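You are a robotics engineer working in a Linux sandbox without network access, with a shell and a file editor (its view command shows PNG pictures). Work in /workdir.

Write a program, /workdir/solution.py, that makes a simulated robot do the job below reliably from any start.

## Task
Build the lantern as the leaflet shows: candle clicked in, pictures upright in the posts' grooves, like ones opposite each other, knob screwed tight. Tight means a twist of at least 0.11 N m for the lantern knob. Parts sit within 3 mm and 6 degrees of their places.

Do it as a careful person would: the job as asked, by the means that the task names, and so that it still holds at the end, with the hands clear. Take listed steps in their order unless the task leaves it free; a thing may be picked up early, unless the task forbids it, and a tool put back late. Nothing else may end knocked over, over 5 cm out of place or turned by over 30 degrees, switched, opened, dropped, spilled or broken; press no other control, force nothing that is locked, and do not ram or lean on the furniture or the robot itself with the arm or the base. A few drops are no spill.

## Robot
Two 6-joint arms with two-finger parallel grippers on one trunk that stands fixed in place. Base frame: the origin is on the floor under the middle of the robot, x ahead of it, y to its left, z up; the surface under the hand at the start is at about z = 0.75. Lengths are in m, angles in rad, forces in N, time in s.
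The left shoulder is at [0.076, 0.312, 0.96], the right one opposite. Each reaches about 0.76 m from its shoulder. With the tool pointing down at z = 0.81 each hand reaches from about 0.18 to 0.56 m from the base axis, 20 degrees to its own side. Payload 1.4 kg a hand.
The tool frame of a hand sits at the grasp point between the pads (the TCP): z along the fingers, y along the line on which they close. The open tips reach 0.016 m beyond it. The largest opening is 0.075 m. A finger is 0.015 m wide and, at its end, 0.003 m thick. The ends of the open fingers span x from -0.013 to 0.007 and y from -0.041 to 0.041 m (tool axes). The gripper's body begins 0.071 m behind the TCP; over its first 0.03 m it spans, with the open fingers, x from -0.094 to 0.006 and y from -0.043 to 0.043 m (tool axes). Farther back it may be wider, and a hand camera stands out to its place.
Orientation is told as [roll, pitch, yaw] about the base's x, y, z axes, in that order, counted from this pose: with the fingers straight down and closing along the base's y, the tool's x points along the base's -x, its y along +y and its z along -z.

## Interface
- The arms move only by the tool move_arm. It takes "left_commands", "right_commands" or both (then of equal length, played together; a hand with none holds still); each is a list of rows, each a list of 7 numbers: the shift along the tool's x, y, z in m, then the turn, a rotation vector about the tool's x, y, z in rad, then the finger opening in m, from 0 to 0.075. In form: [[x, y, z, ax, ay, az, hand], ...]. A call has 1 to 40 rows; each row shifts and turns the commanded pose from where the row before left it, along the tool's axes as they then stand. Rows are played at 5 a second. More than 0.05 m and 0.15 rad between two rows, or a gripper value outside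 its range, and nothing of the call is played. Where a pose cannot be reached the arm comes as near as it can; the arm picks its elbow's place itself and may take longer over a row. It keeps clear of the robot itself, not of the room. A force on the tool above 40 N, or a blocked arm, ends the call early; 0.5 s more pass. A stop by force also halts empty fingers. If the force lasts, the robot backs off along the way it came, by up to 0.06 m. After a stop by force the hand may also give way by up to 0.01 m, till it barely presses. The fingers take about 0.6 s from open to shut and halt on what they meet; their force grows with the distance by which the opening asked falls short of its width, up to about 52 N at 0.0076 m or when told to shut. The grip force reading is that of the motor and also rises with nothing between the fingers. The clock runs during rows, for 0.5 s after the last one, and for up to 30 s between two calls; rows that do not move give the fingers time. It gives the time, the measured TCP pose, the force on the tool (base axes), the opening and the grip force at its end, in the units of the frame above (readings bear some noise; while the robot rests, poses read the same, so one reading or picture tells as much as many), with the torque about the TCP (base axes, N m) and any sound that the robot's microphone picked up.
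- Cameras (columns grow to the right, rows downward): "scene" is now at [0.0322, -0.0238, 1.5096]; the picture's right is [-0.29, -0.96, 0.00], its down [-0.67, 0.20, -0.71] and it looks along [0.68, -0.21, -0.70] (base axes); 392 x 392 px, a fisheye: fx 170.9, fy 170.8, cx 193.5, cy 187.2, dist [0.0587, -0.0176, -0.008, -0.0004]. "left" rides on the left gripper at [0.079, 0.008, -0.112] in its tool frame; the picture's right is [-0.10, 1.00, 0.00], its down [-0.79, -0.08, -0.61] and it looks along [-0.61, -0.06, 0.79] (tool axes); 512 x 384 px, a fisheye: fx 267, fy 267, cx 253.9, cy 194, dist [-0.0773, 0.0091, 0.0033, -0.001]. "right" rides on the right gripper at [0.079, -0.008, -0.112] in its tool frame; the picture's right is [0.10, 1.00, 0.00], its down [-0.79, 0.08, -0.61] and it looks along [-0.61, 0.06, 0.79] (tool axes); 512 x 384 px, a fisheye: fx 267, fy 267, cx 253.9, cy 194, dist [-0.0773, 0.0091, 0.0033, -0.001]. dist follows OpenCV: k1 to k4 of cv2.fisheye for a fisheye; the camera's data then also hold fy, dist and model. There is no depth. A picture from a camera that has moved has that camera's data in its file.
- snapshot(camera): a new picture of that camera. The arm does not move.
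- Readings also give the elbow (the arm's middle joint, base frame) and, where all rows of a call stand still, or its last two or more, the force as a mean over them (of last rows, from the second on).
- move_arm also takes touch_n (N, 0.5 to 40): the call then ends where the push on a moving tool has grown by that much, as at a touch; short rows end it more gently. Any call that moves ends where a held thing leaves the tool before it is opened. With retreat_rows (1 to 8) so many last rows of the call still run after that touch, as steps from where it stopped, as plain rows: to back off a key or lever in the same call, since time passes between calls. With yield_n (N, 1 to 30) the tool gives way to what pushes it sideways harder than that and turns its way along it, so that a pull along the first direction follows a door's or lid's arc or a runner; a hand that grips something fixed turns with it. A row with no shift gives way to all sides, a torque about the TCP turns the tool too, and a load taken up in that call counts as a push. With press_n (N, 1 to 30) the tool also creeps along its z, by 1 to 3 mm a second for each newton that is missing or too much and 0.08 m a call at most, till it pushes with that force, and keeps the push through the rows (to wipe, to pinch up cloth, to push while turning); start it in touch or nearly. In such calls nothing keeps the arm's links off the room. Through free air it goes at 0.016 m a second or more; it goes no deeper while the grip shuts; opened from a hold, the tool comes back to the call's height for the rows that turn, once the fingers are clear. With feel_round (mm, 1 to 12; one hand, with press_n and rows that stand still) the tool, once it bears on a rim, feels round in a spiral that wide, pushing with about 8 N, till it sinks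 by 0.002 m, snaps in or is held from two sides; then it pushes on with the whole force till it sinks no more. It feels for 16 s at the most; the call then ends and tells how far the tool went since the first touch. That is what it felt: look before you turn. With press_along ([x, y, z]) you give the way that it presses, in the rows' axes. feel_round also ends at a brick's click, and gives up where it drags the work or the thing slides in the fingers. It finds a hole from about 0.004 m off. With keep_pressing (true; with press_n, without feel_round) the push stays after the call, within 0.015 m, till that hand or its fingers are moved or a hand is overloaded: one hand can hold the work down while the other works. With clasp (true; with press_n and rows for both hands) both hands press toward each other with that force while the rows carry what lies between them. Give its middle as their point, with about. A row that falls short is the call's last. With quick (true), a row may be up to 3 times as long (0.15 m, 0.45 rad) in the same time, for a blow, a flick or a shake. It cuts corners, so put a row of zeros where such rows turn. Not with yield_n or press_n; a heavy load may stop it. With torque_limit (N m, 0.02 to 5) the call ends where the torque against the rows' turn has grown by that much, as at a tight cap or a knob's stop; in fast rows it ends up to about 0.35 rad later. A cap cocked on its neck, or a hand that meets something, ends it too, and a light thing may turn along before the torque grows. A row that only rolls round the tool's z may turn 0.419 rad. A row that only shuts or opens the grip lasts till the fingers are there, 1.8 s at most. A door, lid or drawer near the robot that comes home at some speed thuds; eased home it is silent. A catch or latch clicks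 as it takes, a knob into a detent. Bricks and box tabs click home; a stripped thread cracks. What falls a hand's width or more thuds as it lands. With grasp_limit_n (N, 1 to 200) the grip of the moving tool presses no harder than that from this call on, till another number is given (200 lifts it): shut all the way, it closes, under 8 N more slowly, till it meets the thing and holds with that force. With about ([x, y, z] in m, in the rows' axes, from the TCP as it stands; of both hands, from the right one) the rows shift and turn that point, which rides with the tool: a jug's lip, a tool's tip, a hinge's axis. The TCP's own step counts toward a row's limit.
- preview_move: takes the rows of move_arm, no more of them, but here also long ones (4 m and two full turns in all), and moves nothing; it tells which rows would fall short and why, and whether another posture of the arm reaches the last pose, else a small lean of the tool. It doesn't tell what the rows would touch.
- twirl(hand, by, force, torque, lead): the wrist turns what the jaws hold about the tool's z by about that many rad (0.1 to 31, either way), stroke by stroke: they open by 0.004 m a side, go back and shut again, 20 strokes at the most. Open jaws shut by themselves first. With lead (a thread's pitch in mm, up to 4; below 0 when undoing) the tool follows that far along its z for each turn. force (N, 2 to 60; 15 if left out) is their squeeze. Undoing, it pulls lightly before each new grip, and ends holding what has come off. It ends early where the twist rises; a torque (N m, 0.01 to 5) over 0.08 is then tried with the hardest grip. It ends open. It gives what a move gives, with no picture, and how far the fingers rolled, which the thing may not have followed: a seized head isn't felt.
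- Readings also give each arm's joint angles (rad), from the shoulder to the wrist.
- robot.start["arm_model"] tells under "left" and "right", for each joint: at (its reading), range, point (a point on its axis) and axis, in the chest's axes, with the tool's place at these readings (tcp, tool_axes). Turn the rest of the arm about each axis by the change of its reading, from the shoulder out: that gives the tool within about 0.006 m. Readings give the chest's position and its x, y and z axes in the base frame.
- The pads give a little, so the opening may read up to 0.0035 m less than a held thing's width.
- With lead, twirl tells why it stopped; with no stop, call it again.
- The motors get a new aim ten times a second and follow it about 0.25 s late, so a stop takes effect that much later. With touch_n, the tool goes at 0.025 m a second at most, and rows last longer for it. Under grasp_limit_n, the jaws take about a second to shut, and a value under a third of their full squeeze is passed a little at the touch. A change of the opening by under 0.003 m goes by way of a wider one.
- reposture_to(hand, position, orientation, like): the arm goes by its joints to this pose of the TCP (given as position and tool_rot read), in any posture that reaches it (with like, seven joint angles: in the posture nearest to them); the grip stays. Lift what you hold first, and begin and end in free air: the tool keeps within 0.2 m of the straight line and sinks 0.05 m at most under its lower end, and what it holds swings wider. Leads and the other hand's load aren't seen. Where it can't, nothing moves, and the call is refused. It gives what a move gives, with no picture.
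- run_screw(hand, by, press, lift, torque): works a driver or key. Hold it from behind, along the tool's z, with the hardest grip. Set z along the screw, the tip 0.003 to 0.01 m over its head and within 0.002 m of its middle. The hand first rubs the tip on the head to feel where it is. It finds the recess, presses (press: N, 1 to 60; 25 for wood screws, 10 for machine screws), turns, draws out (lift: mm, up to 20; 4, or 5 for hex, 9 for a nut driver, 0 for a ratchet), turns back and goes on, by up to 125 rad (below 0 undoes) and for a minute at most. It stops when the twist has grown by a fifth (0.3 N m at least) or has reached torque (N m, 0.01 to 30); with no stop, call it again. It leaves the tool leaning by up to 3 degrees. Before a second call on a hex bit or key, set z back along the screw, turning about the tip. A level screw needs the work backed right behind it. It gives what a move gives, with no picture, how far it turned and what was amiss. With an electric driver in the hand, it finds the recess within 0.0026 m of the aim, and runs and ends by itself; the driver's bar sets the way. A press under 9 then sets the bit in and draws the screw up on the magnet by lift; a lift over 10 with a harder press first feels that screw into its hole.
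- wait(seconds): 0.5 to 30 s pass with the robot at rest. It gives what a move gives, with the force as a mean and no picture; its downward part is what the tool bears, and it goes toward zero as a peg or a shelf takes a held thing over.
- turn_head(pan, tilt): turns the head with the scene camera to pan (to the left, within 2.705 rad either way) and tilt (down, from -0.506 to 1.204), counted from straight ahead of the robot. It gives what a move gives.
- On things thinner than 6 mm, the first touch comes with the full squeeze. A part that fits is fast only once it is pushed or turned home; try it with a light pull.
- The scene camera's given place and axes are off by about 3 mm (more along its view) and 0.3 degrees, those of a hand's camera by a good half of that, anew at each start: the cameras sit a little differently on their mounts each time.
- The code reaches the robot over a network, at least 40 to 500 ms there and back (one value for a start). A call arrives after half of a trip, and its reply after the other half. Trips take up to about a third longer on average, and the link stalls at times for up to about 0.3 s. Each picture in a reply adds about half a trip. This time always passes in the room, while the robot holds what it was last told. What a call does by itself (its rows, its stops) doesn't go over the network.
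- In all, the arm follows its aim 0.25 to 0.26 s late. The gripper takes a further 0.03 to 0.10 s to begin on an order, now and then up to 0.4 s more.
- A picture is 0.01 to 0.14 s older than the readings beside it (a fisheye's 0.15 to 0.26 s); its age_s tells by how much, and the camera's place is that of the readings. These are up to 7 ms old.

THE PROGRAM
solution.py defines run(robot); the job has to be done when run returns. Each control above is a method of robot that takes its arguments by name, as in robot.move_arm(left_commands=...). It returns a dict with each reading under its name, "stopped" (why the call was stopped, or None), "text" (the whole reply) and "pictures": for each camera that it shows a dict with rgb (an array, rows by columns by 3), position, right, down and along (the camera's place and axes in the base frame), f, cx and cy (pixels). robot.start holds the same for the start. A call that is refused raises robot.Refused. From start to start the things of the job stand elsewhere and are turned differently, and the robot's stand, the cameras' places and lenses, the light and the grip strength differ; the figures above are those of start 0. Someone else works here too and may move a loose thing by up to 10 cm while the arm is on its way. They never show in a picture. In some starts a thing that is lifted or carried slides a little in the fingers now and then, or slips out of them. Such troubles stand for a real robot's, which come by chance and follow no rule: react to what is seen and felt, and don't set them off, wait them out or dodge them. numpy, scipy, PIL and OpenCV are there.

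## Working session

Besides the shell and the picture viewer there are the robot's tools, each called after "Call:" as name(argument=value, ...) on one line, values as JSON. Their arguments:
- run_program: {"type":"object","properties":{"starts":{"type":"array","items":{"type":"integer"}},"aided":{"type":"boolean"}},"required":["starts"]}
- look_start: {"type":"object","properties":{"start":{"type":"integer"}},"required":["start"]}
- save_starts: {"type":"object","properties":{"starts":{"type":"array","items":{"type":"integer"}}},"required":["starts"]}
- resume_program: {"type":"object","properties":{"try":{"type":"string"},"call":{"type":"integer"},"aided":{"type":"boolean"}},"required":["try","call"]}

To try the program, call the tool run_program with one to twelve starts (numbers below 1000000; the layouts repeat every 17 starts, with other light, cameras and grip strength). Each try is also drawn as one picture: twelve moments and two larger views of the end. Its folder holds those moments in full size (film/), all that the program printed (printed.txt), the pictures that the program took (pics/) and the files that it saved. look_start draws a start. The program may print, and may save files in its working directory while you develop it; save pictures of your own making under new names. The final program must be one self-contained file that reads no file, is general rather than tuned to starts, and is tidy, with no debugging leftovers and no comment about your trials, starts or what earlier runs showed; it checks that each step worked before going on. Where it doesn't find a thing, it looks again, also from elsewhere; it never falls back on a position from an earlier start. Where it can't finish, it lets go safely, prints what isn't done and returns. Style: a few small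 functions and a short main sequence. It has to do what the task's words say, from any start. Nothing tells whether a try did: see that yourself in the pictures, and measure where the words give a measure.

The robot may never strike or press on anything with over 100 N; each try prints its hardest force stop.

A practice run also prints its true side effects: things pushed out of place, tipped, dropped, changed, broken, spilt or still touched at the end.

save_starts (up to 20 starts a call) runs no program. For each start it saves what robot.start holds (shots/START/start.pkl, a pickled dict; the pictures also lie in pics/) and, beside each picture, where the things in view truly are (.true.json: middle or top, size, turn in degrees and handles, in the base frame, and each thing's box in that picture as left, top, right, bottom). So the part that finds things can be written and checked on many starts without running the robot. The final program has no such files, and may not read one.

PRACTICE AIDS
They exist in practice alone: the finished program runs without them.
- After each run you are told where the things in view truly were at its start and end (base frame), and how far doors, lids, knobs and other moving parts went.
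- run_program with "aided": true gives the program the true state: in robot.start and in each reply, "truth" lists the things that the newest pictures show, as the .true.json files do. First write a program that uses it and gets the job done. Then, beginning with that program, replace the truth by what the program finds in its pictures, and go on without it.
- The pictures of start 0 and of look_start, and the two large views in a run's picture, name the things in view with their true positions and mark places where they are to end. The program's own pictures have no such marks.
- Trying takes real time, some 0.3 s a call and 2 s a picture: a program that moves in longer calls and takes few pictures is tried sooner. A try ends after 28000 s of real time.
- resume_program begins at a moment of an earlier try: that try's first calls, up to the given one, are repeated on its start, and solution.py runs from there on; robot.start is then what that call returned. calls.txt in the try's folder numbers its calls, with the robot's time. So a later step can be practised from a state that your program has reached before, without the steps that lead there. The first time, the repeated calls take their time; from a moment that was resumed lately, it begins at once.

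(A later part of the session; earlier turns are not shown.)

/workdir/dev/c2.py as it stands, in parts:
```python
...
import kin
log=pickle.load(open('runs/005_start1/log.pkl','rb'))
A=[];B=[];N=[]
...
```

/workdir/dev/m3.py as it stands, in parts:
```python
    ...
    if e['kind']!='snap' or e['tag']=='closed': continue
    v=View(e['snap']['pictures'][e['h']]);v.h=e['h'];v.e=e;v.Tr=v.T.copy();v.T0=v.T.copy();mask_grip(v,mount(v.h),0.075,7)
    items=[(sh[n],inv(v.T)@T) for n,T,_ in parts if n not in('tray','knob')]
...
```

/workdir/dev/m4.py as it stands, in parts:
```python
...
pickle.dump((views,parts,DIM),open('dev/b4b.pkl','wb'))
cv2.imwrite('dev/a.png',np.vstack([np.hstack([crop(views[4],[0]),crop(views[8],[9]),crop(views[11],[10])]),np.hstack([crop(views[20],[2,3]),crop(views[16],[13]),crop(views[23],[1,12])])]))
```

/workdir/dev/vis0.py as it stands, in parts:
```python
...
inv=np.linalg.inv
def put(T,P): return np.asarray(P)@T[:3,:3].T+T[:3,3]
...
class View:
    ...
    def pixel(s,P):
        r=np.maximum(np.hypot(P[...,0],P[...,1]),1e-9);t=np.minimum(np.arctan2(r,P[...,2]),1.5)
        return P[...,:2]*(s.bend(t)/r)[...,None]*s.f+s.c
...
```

Call:
run_program(starts=[0,2,4,5,7,9,10,15], aided=true)

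```text
start 0: the program ran to its end; ended at 26 s after 13 calls; force stops 0; side effects: none; picture: runs/007_start0/film.png
truly, at the start (base frame, m): lantern base middle [0.566, -0.003, 0.765], turned 171.0 degrees; lantern post middle [0.445, 0.135, 0.819], turned -90.0 degrees; lantern post middle [0.497, 0.135, 0.819], turned 90.0 degrees; lantern post middle [0.549, 0.135, 0.819], turned 0.0 degrees; lantern post middle [0.601, 0.135, 0.819], turned -180.0 degrees; blossom panel middle [0.443, 0.26, 0.806], turned -90.0 degrees; fish panel middle [0.495, 0.26, 0.806], turned -90.0 degrees; blossom panel middle [0.599, 0.26, 0.806], turned -90.0 degrees; fish panel middle [0.547, 0.26, 0.806], turned -90.0 degrees; top frame middle [0.439, -0.24, 0.798], turned -3.0 degrees; large roof middle [0.611, -0.202, 0.772], turned -94.0 degrees; small roof middle [0.57, -0.335, 0.769], turned -93.0 degrees; plastic candle middle [0.365, 0.174, 0.776], turned -104.0 degrees; lantern knob middle [0.476, -0.388, 0.773], turned 86.0 degrees; lantern parts tray middle [0.533, -0.257, 0.755], turned -94.0 degrees; lantern parts rack middle [0.545, 0.22, 0.76], turned -90.0 degrees
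truly, at the end (base frame, m): lantern base middle [0.566, -0.003, 0.765], turned 171.0 degrees; lantern post middle [0.445, 0.135, 0.819], turned -90.0 degrees; lantern post middle [0.497, 0.135, 0.819], turned 90.0 degrees; lantern post middle [0.549, 0.135, 0.819], turned 0.0 degrees; lantern post middle [0.601, 0.135, 0.819], turned -180.0 degrees; blossom panel middle [0.443, 0.26, 0.806], turned -90.0 degrees; fish panel middle [0.495, 0.26, 0.806], turned -90.0 degrees; blossom panel middle [0.599, 0.26, 0.806], turned -90.0 degrees; fish panel middle [0.547, 0.26, 0.806], turned -90.0 degrees; top frame middle [0.439, -0.24, 0.798], turned -3.0 degrees; large roof middle [0.611, -0.202, 0.772], turned -94.0 degrees; small roof middle [0.57, -0.335, 0.769], turned -93.0 degrees; plastic candle middle [0.365, 0.174, 0.776], turned -104.0 degrees; lantern knob middle [0.476, -0.388, 0.773], turned 86.0 degrees; lantern parts tray middle [0.533, -0.257, 0.755], turned -94.0 degrees; lantern parts rack middle [0.545, 0.22, 0.76], turned -90.0 degrees

start 2: the program ran to its end; ended at 23 s after 13 calls; force stops 0; side effects: none; picture: runs/007_start2/film.png
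truly, at the start (base frame, m): lantern base middle [0.346, -0.16, 0.765], turned 27.0 degrees; lantern post middle [0.34, 0.003, 0.819], turned -93.0 degrees; lantern post middle [0.392, 0.0, 0.819], turned 87.0 degrees; lantern post middle [0.444, -0.003, 0.819], turned -3.0 degrees; lantern post middle [0.496, -0.006, 0.819], turned 177.0 degrees; blossom panel middle [0.346, 0.128, 0.806], turned -93.0 degrees; fish panel middle [0.398, 0.125, 0.806], turned -93.0 degrees; blossom panel middle [0.502, 0.119, 0.806], turned -93.0 degrees; fish panel middle [0.45, 0.122, 0.806], turned -93.0 degrees; top frame middle [0.369, -0.399, 0.798], turned -80.0 degrees; large roof middle [0.524, -0.37, 0.772], turned -90.0 degrees; small roof middle [0.524, -0.52, 0.769], turned -90.0 degrees; plastic candle middle [0.515, -0.116, 0.776], turned 95.0 degrees; lantern knob middle [0.268, -0.343, 0.769], turned -109.0 degrees; lantern parts tray middle [0.45, -0.43, 0.755], turned -90.0 degrees; lantern parts rack middle [0.445, 0.082, 0.76], turned -93.0 degrees
truly, at the end (base frame, m): lantern base middle [0.346, -0.16, 0.765], turned 27.0 degrees; lantern post middle [0.34, 0.003, 0.819], turned -93.0 degrees; lantern post middle [0.392, 0.0, 0.819], turned 87.0 degrees; lantern post middle [0.444, -0.003, 0.819], turned -3.0 degrees; lantern post middle [0.496, -0.006, 0.819], turned 177.0 degrees; blossom panel middle [0.346, 0.128, 0.806], turned -93.0 degrees; fish panel middle [0.398, 0.125, 0.806], turned -93.0 degrees; blossom panel middle [0.502, 0.119, 0.806], turned -93.0 degrees; fish panel middle [0.45, 0.122, 0.806], turned -93.0 degrees; top frame middle [0.369, -0.399, 0.798], turned -80.0 degrees; large roof middle [0.524, -0.37, 0.772], turned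 -90.0 degrees; small roof middle [0.524, -0.52, 0.769], turned -90.0 degrees; plastic candle middle [0.515, -0.116, 0.776], turned 95.0 degrees; lantern knob middle [0.268, -0.343, 0.769], turned -109.0 degrees; lantern parts tray middle [0.45, -0.43, 0.755], turned -90.0 degrees; lantern parts rack middle [0.445, 0.082, 0.76], turned -93.0 degrees

start 4: the program ran to its end; ended at 24 s after 13 calls; force stops 0; side effects: none; picture: runs/007_start4/film.png
truly, at the start (base frame, m): lantern base middle [0.448, -0.022, 0.765], turned -85.0 degrees; lantern post middle [0.317, 0.141, 0.819], turned -83.0 degrees; lantern post middle [0.368, 0.147, 0.819], turned 97.0 degrees; lantern post middle [0.42, 0.153, 0.819], turned 7.0 degrees; lantern post middle [0.471, 0.16, 0.819], turned -173.0 degrees; blossom panel middle [0.3, 0.265, 0.806], turned -83.0 degrees; fish panel middle [0.352, 0.271, 0.806], turned -83.0 degrees; blossom panel middle [0.455, 0.283, 0.806], turned -83.0 degrees; fish panel middle [0.403, 0.277, 0.806], turned -83.0 degrees; top frame middle [0.318, -0.198, 0.798], turned -91.0 degrees; large roof middle [0.479, -0.209, 0.772], turned -91.0 degrees; small roof middle [0.424, -0.361, 0.769], turned 79.0 degrees; plastic candle middle [0.334, -0.061, 0.776], turned 29.0 degrees; lantern knob middle [0.227, -0.063, 0.769], turned 10.0 degrees; lantern parts tray middle [0.404, -0.268, 0.755], turned -91.0 degrees; lantern parts rack middle [0.406, 0.237, 0.76], turned -83.0 degrees
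truly, at the end (base frame, m): lantern base middle [0.448, -0.022, 0.765], turned -85.0 degrees; lantern post middle [0.317, 0.141, 0.819], turned -83.0 degrees; lantern post middle [0.368, 0.147, 0.819], turned 97.0 degrees; lantern post middle [0.42, 0.153, 0.819], turned 7.0 degrees; lantern post middle [0.471, 0.16, 0.819], turned -173.0 degrees; blossom panel middle [0.3, 0.265, 0.806], turned -83.0 degrees; fish panel middle [0.352, 0.271, 0.806], turned -83.0 degrees; blossom panel middle [0.455, 0.283, 0.806], turned -83.0 degrees; fish panel middle [0.403, 0.277, 0.806], turned -83.0 degrees; top frame middle [0.318, -0.198, 0.798], turned -91.0 degrees; large roof middle [0.479, -0.209, 0.772], turned -91.0 degrees; small roof middle [0.424, -0.361, 0.769], turned 79.0 degrees; plastic candle middle [0.334, -0.061, 0.776], turned 29.0 degrees; lantern knob middle [0.227, -0.063, 0.769], turned 10.0 degrees; lantern parts tray middle [0.404, -0.268, 0.755], turned -91.0 degrees; lantern parts rack middle [0.406, 0.237, 0.76], turned -83.0 degrees

start 5: the program ran to its end; ended at 25 s after 13 calls; force stops 0; side effects: none; picture: runs/007_start5/film.png
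truly, at the start (base frame, m): lantern base middle [0.343, -0.16, 0.765], turned 33.0 degrees; lantern post middle [0.284, -0.005, 0.819], turned -93.0 degrees; lantern post middle [0.336, -0.008, 0.819], turned 87.0 degrees; lantern post middle [0.388, -0.011, 0.819], turned -3.0 degrees; lantern post middle [0.44, -0.014, 0.819], turned 177.0 degrees; blossom panel middle [0.289, 0.119, 0.806], turned -93.0 degrees; fish panel middle [0.341, 0.117, 0.806], turned -93.0 degrees; blossom panel middle [0.444, 0.111, 0.806], turned -93.0 degrees; fish panel middle [0.392, 0.114, 0.806], turned -93.0 degrees; top frame middle [0.293, -0.36, 0.798], turned -90.0 degrees; large roof middle [0.454, -0.367, 0.772], turned -90.0 degrees; small roof middle [0.455, -0.517, 0.769], turned -90.0 degrees; plastic candle middle [0.489, -0.004, 0.782], turned -130.0 degrees; lantern knob middle [0.581, -0.496, 0.769], turned -134.0 degrees; lantern parts tray middle [0.381, -0.428, 0.755], turned -90.0 degrees; lantern parts rack middle [0.388, 0.074, 0.76], turned -93.0 degrees
truly, at the end (base frame, m): lantern base middle [0.343, -0.16, 0.765], turned 33.0 degrees; lantern post middle [0.284, -0.005, 0.819], turned -93.0 degrees; lantern post middle [0.336, -0.008, 0.819], turned 87.0 degrees; lantern post middle [0.388, -0.011, 0.819], turned -3.0 degrees; lantern post middle [0.44, -0.014, 0.819], turned 177.0 degrees; blossom panel middle [0.289, 0.119, 0.806], turned -93.0 degrees; fish panel middle [0.341, 0.117, 0.806], turned -93.0 degrees; blossom panel middle [0.444, 0.111, 0.806], turned -93.0 degrees; fish panel middle [0.392, 0.114, 0.806], turned -93.0 degrees; top frame middle [0.293, -0.36, 0.798], turned -90.0 degrees; large roof middle [0.454, -0.367,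 0.772], turned -90.0 degrees; small roof middle [0.455, -0.517, 0.769], turned -90.0 degrees; plastic candle middle [0.489, -0.004, 0.782], turned -130.0 degrees; lantern knob middle [0.581, -0.496, 0.769], turned -134.0 degrees; lantern parts tray middle [0.381, -0.428, 0.755], turned -90.0 degrees; lantern parts rack middle [0.388, 0.074, 0.76], turned -93.0 degrees

start 7: the program ran to its end; ended at 24 s after 13 calls; force stops 0; side effects: none; picture: runs/007_start7/film.png
truly, at the start (base frame, m): lantern base middle [0.337, -0.053, 0.765], turned -95.0 degrees; lantern post middle [0.345, 0.085, 0.819], turned -90.0 degrees; lantern post middle [0.397, 0.085, 0.819], turned 90.0 degrees; lantern post middle [0.449, 0.085, 0.819], turned 0.0 degrees; lantern post middle [0.501, 0.085, 0.819], turned -180.0 degrees; blossom panel middle [0.343, 0.21, 0.806], turned -90.0 degrees; fish panel middle [0.395, 0.21, 0.806], turned -90.0 degrees; blossom panel middle [0.499, 0.21, 0.806], turned -90.0 degrees; fish panel middle [0.447, 0.21, 0.806], turned -90.0 degrees; top frame middle [0.363, -0.262, 0.798], turned -90.0 degrees; large roof middle [0.515, -0.09, 0.768], turned -164.0 degrees; small roof middle [0.524, -0.42, 0.769], turned -90.0 degrees; plastic candle middle [0.288, 0.067, 0.779], turned -101.0 degrees; lantern parts rack middle [0.445, 0.17, 0.76], turned -90.0 degrees; lantern parts tray middle [0.45, -0.33, 0.755], turned -90.0 degrees
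truly, at the end (base frame, m): lantern base middle [0.337, -0.053, 0.765], turned -95.0 degrees; lantern post middle [0.345, 0.085, 0.819], turned -90.0 degrees; lantern post middle [0.397, 0.085, 0.819], turned 90.0 degrees; lantern post middle [0.449, 0.085, 0.819], turned 0.0 degrees; lantern post middle [0.501, 0.085, 0.819], turned -180.0 degrees; blossom panel middle [0.343, 0.21, 0.806], turned -90.0 degrees; fish panel middle [0.395, 0.21, 0.806], turned -90.0 degrees; blossom panel middle [0.499, 0.21, 0.806], turned -90.0 degrees; fish panel middle [0.447, 0.21, 0.806], turned -90.0 degrees; top frame middle [0.363, -0.262, 0.798], turned -90.0 degrees; large roof middle [0.515, -0.09, 0.768], turned -164.0 degrees; small roof middle [0.524, -0.42, 0.769], turned -90.0 degrees; plastic candle middle [0.288, 0.067, 0.779], turned -101.0 degrees; lantern knob middle [0.724, -0.375, 0.769], turned 138.0 degrees; lantern parts tray middle [0.45, -0.33, 0.755], turned -90.0 degrees; lantern parts rack middle [0.445, 0.17, 0.76], turned -90.0 degrees

start 9: the program ran to its end; ended at 27 s after 13 calls; force stops 0; side effects: none; picture: runs/007_start9/film.png
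truly, at the start (base frame, m): lantern base middle [0.561, -0.014, 0.765], turned 38.0 degrees; lantern post middle [0.395, 0.135, 0.819], turned -90.0 degrees; lantern post middle [0.447, 0.135, 0.819], turned 90.0 degrees; lantern post middle [0.499, 0.135, 0.819], turned 0.0 degrees; lantern post middle [0.551, 0.135, 0.819], turned -180.0 degrees; blossom panel middle [0.393, 0.26, 0.806], turned -90.0 degrees; fish panel middle [0.445, 0.26, 0.806], turned -90.0 degrees; blossom panel middle [0.549, 0.26, 0.806], turned -90.0 degrees; fish panel middle [0.497, 0.26, 0.806], turned -90.0 degrees; top frame middle [0.37, 0.01, 0.794], turned -30.0 degrees; large roof middle [0.574, -0.22, 0.772], turned -90.0 degrees; small roof middle [0.574, -0.37, 0.769], turned -90.0 degrees; plastic candle middle [0.311, 0.249, 0.776], turned -149.0 degrees; lantern knob middle [0.373, -0.169, 0.773], turned 128.0 degrees; red plug middle [0.38, -0.518, 0.756], turned 90.0 degrees; yellow plug middle [0.422, -0.533, 0.756], turned 90.0 degrees
truly, at the end (base frame, m): lantern base middle [0.561, -0.014, 0.765], turned 38.0 degrees; lantern post middle [0.395, 0.135, 0.819], turned -90.0 degrees; lantern post middle [0.447, 0.135, 0.819], turned 90.0 degrees; lantern post middle [0.499, 0.135, 0.819], turned 0.0 degrees; lantern post middle [0.551, 0.135, 0.819], turned -180.0 degrees; blossom panel middle [0.393, 0.26, 0.806], turned -90.0 degrees; fish panel middle [0.445, 0.26, 0.806], turned -90.0 degrees; blossom panel middle [0.549, 0.26, 0.806], turned -90.0 degrees; fish panel middle [0.497, 0.26, 0.806], turned -90.0 degrees; top frame middle [0.37, 0.01, 0.794], turned -30.0 degrees; large roof middle [0.574, -0.22, 0.772], turned -90.0 degrees; small roof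 middle [0.574, -0.37, 0.769], turned -90.0 degrees; plastic candle middle [0.311, 0.249, 0.776], turned -149.0 degrees; lantern knob middle [0.373, -0.169, 0.773], turned 128.0 degrees; lantern parts tray middle [0.5, -0.28, 0.755], turned -90.0 degrees; lantern parts rack middle [0.495, 0.22, 0.76], turned -90.0 degrees

start 10: the program ran to its end; ended at 24 s after 13 calls; force stops 0; side effects: none; picture: runs/007_start10/film.png
truly, at the start (base frame, m): lantern base middle [0.601, -0.004, 0.765], turned 78.0 degrees; lantern post middle [0.41, 0.149, 0.819], turned -88.0 degrees; lantern post middle [0.462, 0.151, 0.819], turned 92.0 degrees; lantern post middle [0.514, 0.153, 0.819], turned 2.0 degrees; lantern post middle [0.566, 0.155, 0.819], turned -178.0 degrees; blossom panel middle [0.403, 0.274, 0.806], turned -88.0 degrees; fish panel middle [0.455, 0.276, 0.806], turned -88.0 degrees; blossom panel middle [0.559, 0.28, 0.806], turned -88.0 degrees; fish panel middle [0.507, 0.278, 0.806], turned -88.0 degrees; top frame middle [0.397, -0.222, 0.798], turned 92.0 degrees; large roof middle [0.564, -0.197, 0.772], turned -86.0 degrees; small roof middle [0.574, -0.347, 0.769], turned -86.0 degrees; plastic candle middle [0.324, 0.239, 0.776], turned 25.0 degrees; lantern knob middle [0.47, 0.025, 0.769], turned -30.0 degrees; lantern parts tray middle [0.494, -0.262, 0.755], turned -86.0 degrees; lantern parts rack middle [0.506, 0.238, 0.76], turned -88.0 degrees
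truly, at the end (base frame, m): lantern base middle [0.601, -0.004, 0.765], turned 78.0 degrees; lantern post middle [0.41, 0.149, 0.819], turned -88.0 degrees; lantern post middle [0.462, 0.151, 0.819], turned 92.0 degrees; lantern post middle [0.514, 0.153, 0.819], turned 2.0 degrees; lantern post middle [0.566, 0.155, 0.819], turned -178.0 degrees; blossom panel middle [0.403, 0.274, 0.806], turned -88.0 degrees; fish panel middle [0.455, 0.276, 0.806], turned -88.0 degrees; blossom panel middle [0.559, 0.28, 0.806], turned -88.0 degrees; fish panel middle [0.507, 0.278, 0.806], turned -88.0 degrees; top frame middle [0.397, -0.222, 0.798], turned 92.0 degrees; large roof middle [0.564, -0.197, 0.772], turned -86.0 degrees; small roof middle [0.574, -0.347, 0.769], turned -86.0 degrees; plastic candle middle [0.324, 0.239, 0.776], turned 25.0 degrees; lantern knob middle [0.47, 0.025, 0.769], turned -30.0 degrees; lantern parts tray middle [0.494, -0.262, 0.755], turned -86.0 degrees; lantern parts rack middle [0.506, 0.238, 0.76], turned -88.0 degrees

start 15: the program ran to its end; ended at 24 s after 13 calls; force stops 0; side effects: none; picture: runs/007_start15/film.png
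truly, at the start (base frame, m): lantern base middle [0.418, -0.123, 0.765], turned -93.0 degrees; lantern post middle [0.295, 0.035, 0.819], turned -90.0 degrees; lantern post middle [0.347, 0.035, 0.819], turned 90.0 degrees; lantern post middle [0.399, 0.035, 0.819], turned 0.0 degrees; lantern post middle [0.451, 0.035, 0.819], turned -180.0 degrees; blossom panel middle [0.293, 0.16, 0.806], turned -90.0 degrees; fish panel middle [0.345, 0.16, 0.806], turned -90.0 degrees; blossom panel middle [0.449, 0.16, 0.806], turned -90.0 degrees; fish panel middle [0.397, 0.16, 0.806], turned -90.0 degrees; top frame middle [0.32, -0.318, 0.798], turned -89.0 degrees; large roof middle [0.481, -0.323, 0.772], turned -89.0 degrees; small roof middle [0.435, -0.476, 0.769], turned 9.0 degrees; plastic candle middle [0.496, 0.177, 0.782], turned 71.0 degrees; lantern knob middle [0.22, -0.296, 0.769], turned 53.0 degrees; lantern parts tray middle [0.408, -0.384, 0.755], turned -89.0 degrees; lantern parts rack middle [0.395, 0.12, 0.76], turned -90.0 degrees
truly, at the end (base frame, m): lantern base middle [0.418, -0.123, 0.765], turned -93.0 degrees; lantern post middle [0.295, 0.035, 0.819], turned -90.0 degrees; lantern post middle [0.347, 0.035, 0.819], turned 90.0 degrees; lantern post middle [0.399, 0.035, 0.819], turned 0.0 degrees; lantern post middle [0.451, 0.035, 0.819], turned -180.0 degrees; blossom panel middle [0.293, 0.16, 0.806], turned -90.0 degrees; fish panel middle [0.345, 0.16, 0.806], turned -90.0 degrees; blossom panel middle [0.449, 0.16, 0.806], turned -90.0 degrees; fish panel middle [0.397, 0.16, 0.806], turned -90.0 degrees; top frame middle [0.32, -0.318, 0.798], turned -89.0 degrees; large roof middle [0.481, -0.323, 0.772], turned -89.0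 degrees; small roof middle [0.435, -0.476, 0.769], turned 9.0 degrees; plastic candle middle [0.496, 0.177, 0.782], turned 71.0 degrees; lantern knob middle [0.22, -0.296, 0.769], turned 53.0 degrees; lantern parts tray middle [0.408, -0.384, 0.755], turned -89.0 degrees; lantern parts rack middle [0.395, 0.12, 0.76], turned -90.0 degrees
```

```bash
cd /workdir; ls runs; python3 - <<'E'
import sys,glob,pickle,cv2,numpy as np
sys.path.insert(0,'dev')
from vis0 import *
out=[]
for d in sorted(glob.glob('runs/007*')):
    log=pickle.load(open(d+'/log.pkl','rb'));e=[e for e in log if e['kind']=='snap'][0]
    v=View(e['snap']['pictures']['scene'])
    X,Y=np.meshgrid(np.arange(0.85,0.1,-0.0025),np.arange(0.5,-0.72,-0.0025),indexing='ij')
    uv=v.pixel(put(inv(v.T),np.stack([X,Y,X*0+0.755],-1))).astype(np.float32)
    out.append(cv2.remap(v.rgb,uv[...,0],uv[...,1],cv2.INTER_CUBIC)[...,::-1])
out.append(out[0]*0)
cv2.imwrite('dev/a.png',np.vstack([np.hstack(out[i:i+3]) for i in(0,3,6)]))
E
```

```text
002_start1
003_start1
004_start1
005_start1
007_start0
007_start10
007_start15
007_start2
007_start4
007_start5
007_start7
007_start9
```

```bash
cd /workdir; ls; ls dev runs; wc -l dev/*.py
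```

```text
dev
pics
runs
shots
solution.py
start0
dev:
a.png
b.png
b4.pkl
b4b.pkl
b4c.pkl
c1.py
c2.py
dim.json
e1.py
e2.py
e3.py
e4.py
k0.py
kin.py
kin_core.py
lib0.py
lib1.py
m0.py
m1.py
m2.py
m3.py
m4.py
m5.py
mask_left.npy
mask_right.npy
med_left.png
med_right.png
mont.py
tab.py
vis0.py

runs:
002_start1
003_start1
004_start1
005_start1
007_start0
007_start10
007_start15
007_start2
007_start4
007_start5
007_start7
007_start9
   23 dev/c1.py
   12 dev/c2.py
   33 dev/e1.py
   35 dev/e2.py
   24 dev/e3.py
   11 dev/e4.py
   17 dev/k0.py
   61 dev/kin.py
   39 dev/kin_core.py
   29 dev/lib0.py
   40 dev/lib1.py
   12 dev/m0.py
   14 dev/m1.py
   12 dev/m2.py
   15 dev/m3.py
    7 dev/m4.py
   18 dev/m5.py
   14 dev/mont.py
    7 dev/tab.py
  230 dev/vis0.py
  653 total
```

View /workdir/dev/a.png

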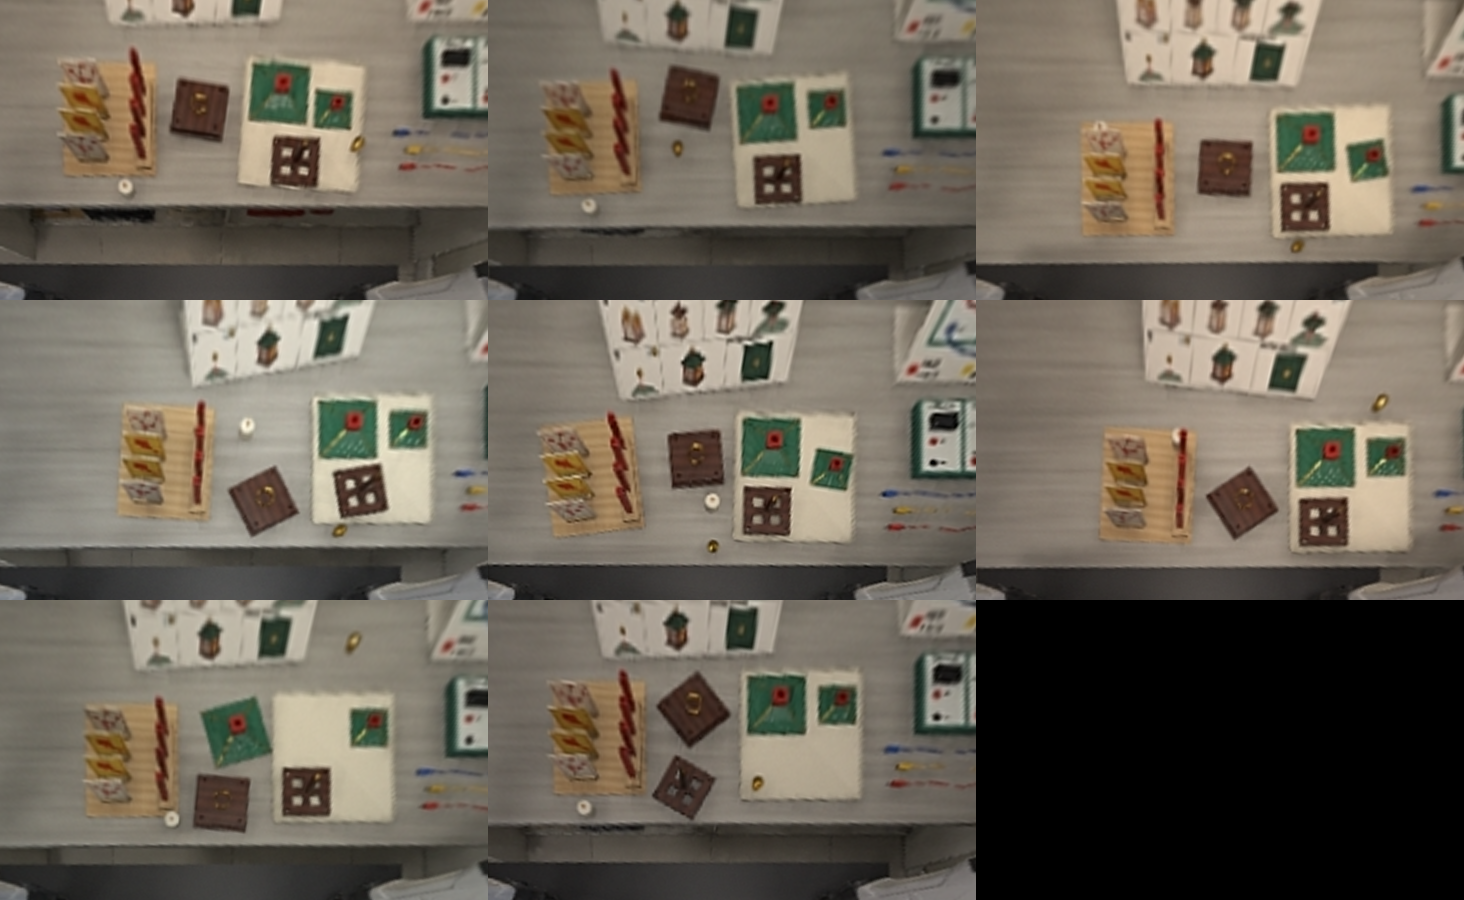

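```bash
cd /workdir; cat dev/kin_core.py; cat dev/lib1.py; cat dev/c1.py; cat dev/dim.json
```

```text
import numpy as np
from scipy.spatial.transform import Rotation as Rot
DOWN=np.diag([-1.,1,-1])
def rx(a): c,s=np.cos(a),np.sin(a); return np.array([[1,0,0],[0,c,-s],[0,s,c]])
def ry(a): c,s=np.cos(a),np.sin(a); return np.array([[c,0,s],[0,1,0],[-s,0,c]])
def rz(a): c,s=np.cos(a),np.sin(a); return np.array([[c,-s,0],[s,c,0],[0,0,1]])
SIDE={'left':1,'right':-1}
LO=np.array([-2.58,-1.535,0.035,-1.535,0.035,-2.059]);HI=np.array([3.02,2.059,3.054,1.535,3.106,2.059])
def ik(h,p,R):
    s=SIDE[h]
    W=p-0.1663*R[:,2]-0.044*R[:,0]-[0.06,0.3*s,0.96]
    az=np.arctan2(W[1],W[0]); r=np.hypot(W[0],W[1])-0.02
    Q=rz(-az)@R; z=Q[:,2]
    pitch=np.arctan2(z[0],-z[2]); out=np.arcsin(np.clip(z[1],-1,1))
    u=r-0.074*np.sin(pitch); v=W[2]+0.074*np.cos(pitch)
    d=np.hypot(u,v); a,b=0.264,np.hypot(0.245,0.06)
    c=(d*d-a*a-b*b)/(2*a*b)
    if abs(c)>1: return None
    e=np.arccos(c)
    q2=np.arctan2(u,v)-np.arctan2(b*np.sin(e),a+b*np.cos(e))
    q3=e+np.arctan2(0.06,0.245)
    q4=np.pi-pitch-q2-q3
    M=(ry(-pitch)@rx(out)).T@Q@DOWN
    roll=np.arctan2(M[1,0],M[0,0])
    return np.array([-s*az,q2,q3,q4,np.pi/2+s*out,s*roll])
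def margin(h,p,R):
    q=ik(h,np.array(p,float),R)
    if q is None: return -1
    return min((q-LO).min(),(HI-q).min(),q[2]-0.24-0.25)
def tool(yaw,tilt): return rz(yaw)@ry(-tilt)@DOWN
def fk(h,q):
    s=SIDE[h];axes=[];R=rz(-s*q[0]);p=np.array([0.06,0.3*s,0.96]);axes.append((p,np.array([0,0,-s])))
    p=p+R@[0.02,0,0];axes.append((p,R[:,1]));R=R@ry(q[1])
    p=p+R@[0,0,0.264];axes.append((p,R[:,1]));R=R@ry(q[2]-np.pi/2)
    p=p+R@[0.245,0,0.06];axes.append((p,R[:,1]));R=R@ry(q[3]-np.pi/2)
    p=p+R@[0,0,-0.074];axes.append((p,s*R[:,0]));R=R@rx(s*(q[4]-np.pi/2))
    axes.append((p,s*R[:,2]));R=R@rz(s*q[5])@DOWN
    T=np.eye(4);T[:3,:3]=R;T[:3,3]=p+R@[0.044,0,0.1663]
    return T,axes
import pickle, time
np.set_printoptions(precision=4, suppress=True, linewidth=200)
rad=np.radians
def pose(rep, h): return np.array(rep[h+'_position']), Rot.from_euler('xyz', rep[h+'_tool_rot']).as_matrix() @ DOWN
def rows_between(p0, R0, p1, R1, grip, step=0.04, turn=0.13, nmin=1):
    rv = Rot.from_matrix(R0.T @ R1).as_rotvec()
    n = max(nmin, int(np.ceil(np.linalg.norm(p1-p0)/step)), int(np.ceil(np.linalg.norm(rv)/turn)))
    rows = []
    for i in range(n):
        R = R0 @ Rot.from_rotvec(rv*i/n).as_matrix()
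        rows.append([*map(float, R.T @ (p1-p0)/n), *map(float, rv/n), float(grip)])
    return rows
LOG=[]
class Arm:
    def __init__(s, robot, h):
        s.robot, s.h = robot, h
        s.rep = robot.start
        s.p, s.R = pose(s.rep, h); s.grip = 0.075; s.quiet=False
    def resync(s): s.p, s.R = pose(s.rep, s.h)
    def go(s, p, R=None, grip=None, step=0.04, nmin=1, still=1, **kw):
        p = np.array(p, float); R = s.R if R is None else R
        if margin(s.h,p,R)<0.02:
            print('UNREACHABLE', s.h, p, ik(s.h,p,R)); return None
        if grip is not None: s.grip = grip
        rows = rows_between(s.p, s.R, p, R, s.grip, step, nmin=nmin) + [[0,0,0,0,0,0,s.grip]]*still
        s.rep = s.robot.move_arm(**{s.h+'_commands': rows}, **kw)
        s.p, s.R = p, R
        q, Q = pose(s.rep, s.h)
        LOG.append(dict(kind='move',h=s.h,p=p,R=R,rep=s.rep))
        extra=[l for l in s.rep['text'].split('\n') if not l.startswith(('t:','left_','right_','chest','head','left j','right j'))]
        if not s.quiet or extra: print(s.h, 't', s.rep['t'], 'cmd', p, 'err', ((q-p)*1000).round(1), np.degrees(Rot.from_matrix(Q@R.T).as_rotvec()).round(1), 'F', s.rep[s.h+'_wrist_force'], 'open', s.rep[s.h+'_opening'], s.rep[s.h+'_grasp_force'], extra)
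        return s.rep
    def snap(s, cam=None, tag=''):
        r = s.robot.snapshot(camera=cam or s.h)
        LOG.append(dict(kind='snap',h=cam or s.h,rep=s.rep,snap=r,tag=tag,p=s.p,R=s.R))
        return r
    def view(s,p,yaw,tilt,tag='',grip=None):
        if s.go(p,tool(rad(yaw),rad(tilt)),grip=grip,still=2): return s.snap(tag=tag)
def thing(rep, name): return [t for t in rep['truth'] if t['name']==name]
def save(): pickle.dump(LOG, open('log.pkl','wb'))
from vis0 import *
import kin
from scipy.optimize import least_squares
views,parts,D=pickle.load(open('dev/b4c.pkl','rb'))
for h in('right','left'):
    vs=[v for i,v in enumerate(views) if v.h==h and i not in(4,18,27,28,29)]
    Q=[np.array(v.e['rep'][h+'_joint angles'])[[0,1,3,4,5,6]] for v in vs]
    print(np.array([untwist(inv(kin.fk(h,q)[0])@reading(v.e['rep'],h))*1000 for q,v in zip(Q,vs)]).std(0))
    def grav(q):
        T,ax=kin.fk(h,q);ms=[(1.2,(ax[1][0]+ax[2][0])/2),(1.0,(ax[2][0]+ax[3][0])/2),(0.4,ax[3][0]),(0.4,ax[4][0]),(0.8,put(T,[-0.03,0,-0.1]))]
        return np.array([sum(np.cross(c-p,[0,0,-9.8*m])@a for m,c in ms[max(0,min(i-1,4)):]) for i,(p,a) in enumerate(ax)])
    G=[grav(q) for q in Q]
    B=[np.sign(kin.ik(h,v.e['p'],v.e['R'])-q) for v,q in zip(vs,Q)]
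    for mode in range(4):
        def res(x):
            r=[]
            for q,v,g,b in zip(Q,vs,G,B):
                T=kin.fk(h,q+x[:6]+(x[12:18]*g*0.01 if mode>=1 else 0)+(x[18:24]*b*0.1 if mode>=3 else 0))[0];
                if mode>=2: T[:3,3]+=x[24:27]*0.1
                r.append(untwist(inv(T)@v.T@inv(twist(x[6:12]*0.03)@mount(h)))*[2e3,2e3,2e3,400,400,400])
            return np.r_[np.concatenate(r),x[:12]/0.05,x[12:18]/1,x[18:]/0.05]
        o=least_squares(res,np.zeros(27));r=o.fun[:-27].reshape(-1,6)/[2,2,2,400/57.3,400/57.3,400/57.3]
        print(h,mode,'rms',r.std(0).round(2),'off',np.degrees(o.x[:6]).round(2),'mount',(o.x[6:12]*30).round(1),'g',o.x[12:18].round(2),'b',np.degrees(o.x[18:24]*.1).round(2),(o.x[24:]*100).round(1))
{"b_foot": 0.132, "b_step": 0.0077984157080661365, "b_top": 0.12005963090641443, "b_h": 0.020978644226523697, "b_hole": 0.007595591128648481, "b_pitch": 0.09238334314009486, "b_ro": 0.0410989871548388, "b_ri": 0.036782063245374516, "b_rh": 0.03, "p_w": 0.016, "p_lo": 0.012, "p_sh": 0.1120924822638127, "p_len": 0.123, "p_ten": 0.006755411276060499, "p_gw": 0.00395029504819528, "p_gd": 0.003802186564344468, "p_tip": 0.005839971842267864, "p_ch": 0.1212766760851726, "f_w": 0.116, "f_t": 0.011091080604028667, "f_hole": 0.007571380328524864, "f_pitch": 0.09225724952219579, "f_win": 0.02508743980927614, "f_wp": 0.04314216793515021, "f_m": 0.013592647743969616, "f_mh": 0.0750229193146437, "f_s": 0.004170677929134315, "f_h": 0.089, "L_w": 0.146, "L_t": 0.002100862062653573, "L_c": 0.03397797612683377, "L_z": 0.02210440310126781, "L_h": 0.036, "L_hole": 0.01459272040632036, "S_w": 0.094, "S_t": 0.0008585524336897468, "S_c": 0.025839893678600078, "S_z": 0.017938282033923874, "S_h": 0.03, "S_hole": 0.014739409946986836, "c_d": 0.034, "c_h":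 0.03307313229491027, "k_d": 0.020056074850451355, "k_z": 0.01425562521803744, "k_D": 0.028, "k_zD": 0.02640895336030236, "k_top": 0.0316093618354236, "k_dt": 0.006, "n_w": 0.083, "n_t": 0.003, "n_h": 0.1, "r_w": 0.28, "r_d": 0.23, "r_t": 0.005165428762443745, "r_bw": 0.03912242961475846, "r_bl": 0.2055415670212774, "r_bh": 0.02, "r_by": -0.08481109791388429, "t_w": 0.3, "t_d": 0.32, "t_h": 0.011, "z0": 0.014940782040491502, "z1": -0.005, "z2": -0.03, "z3": -0.055, "z4": -0.069, "n0": 0.006516784339871765, "n1": 0.0038714506530272033, "n2": 0.007498904835245978, "n3": 0.009982836982760413, "n4": 0.0076650887401079355, "f0": -0.005169481697149416, "f1": -0.021389318550970187, "f2": -0.03622205193204837, "f3": -0.075, "f4": -0.094, "o0": 0.0027294100282605365, "o1": 0.007905186431379007, "o2": 0.013592134218920852, "o3": 0.021013635017284635, "o4": 0.021727284507582788, "i0": 0, "i1": 0, "i2": 0, "i3": 0.0, "i4": 0.0}
```

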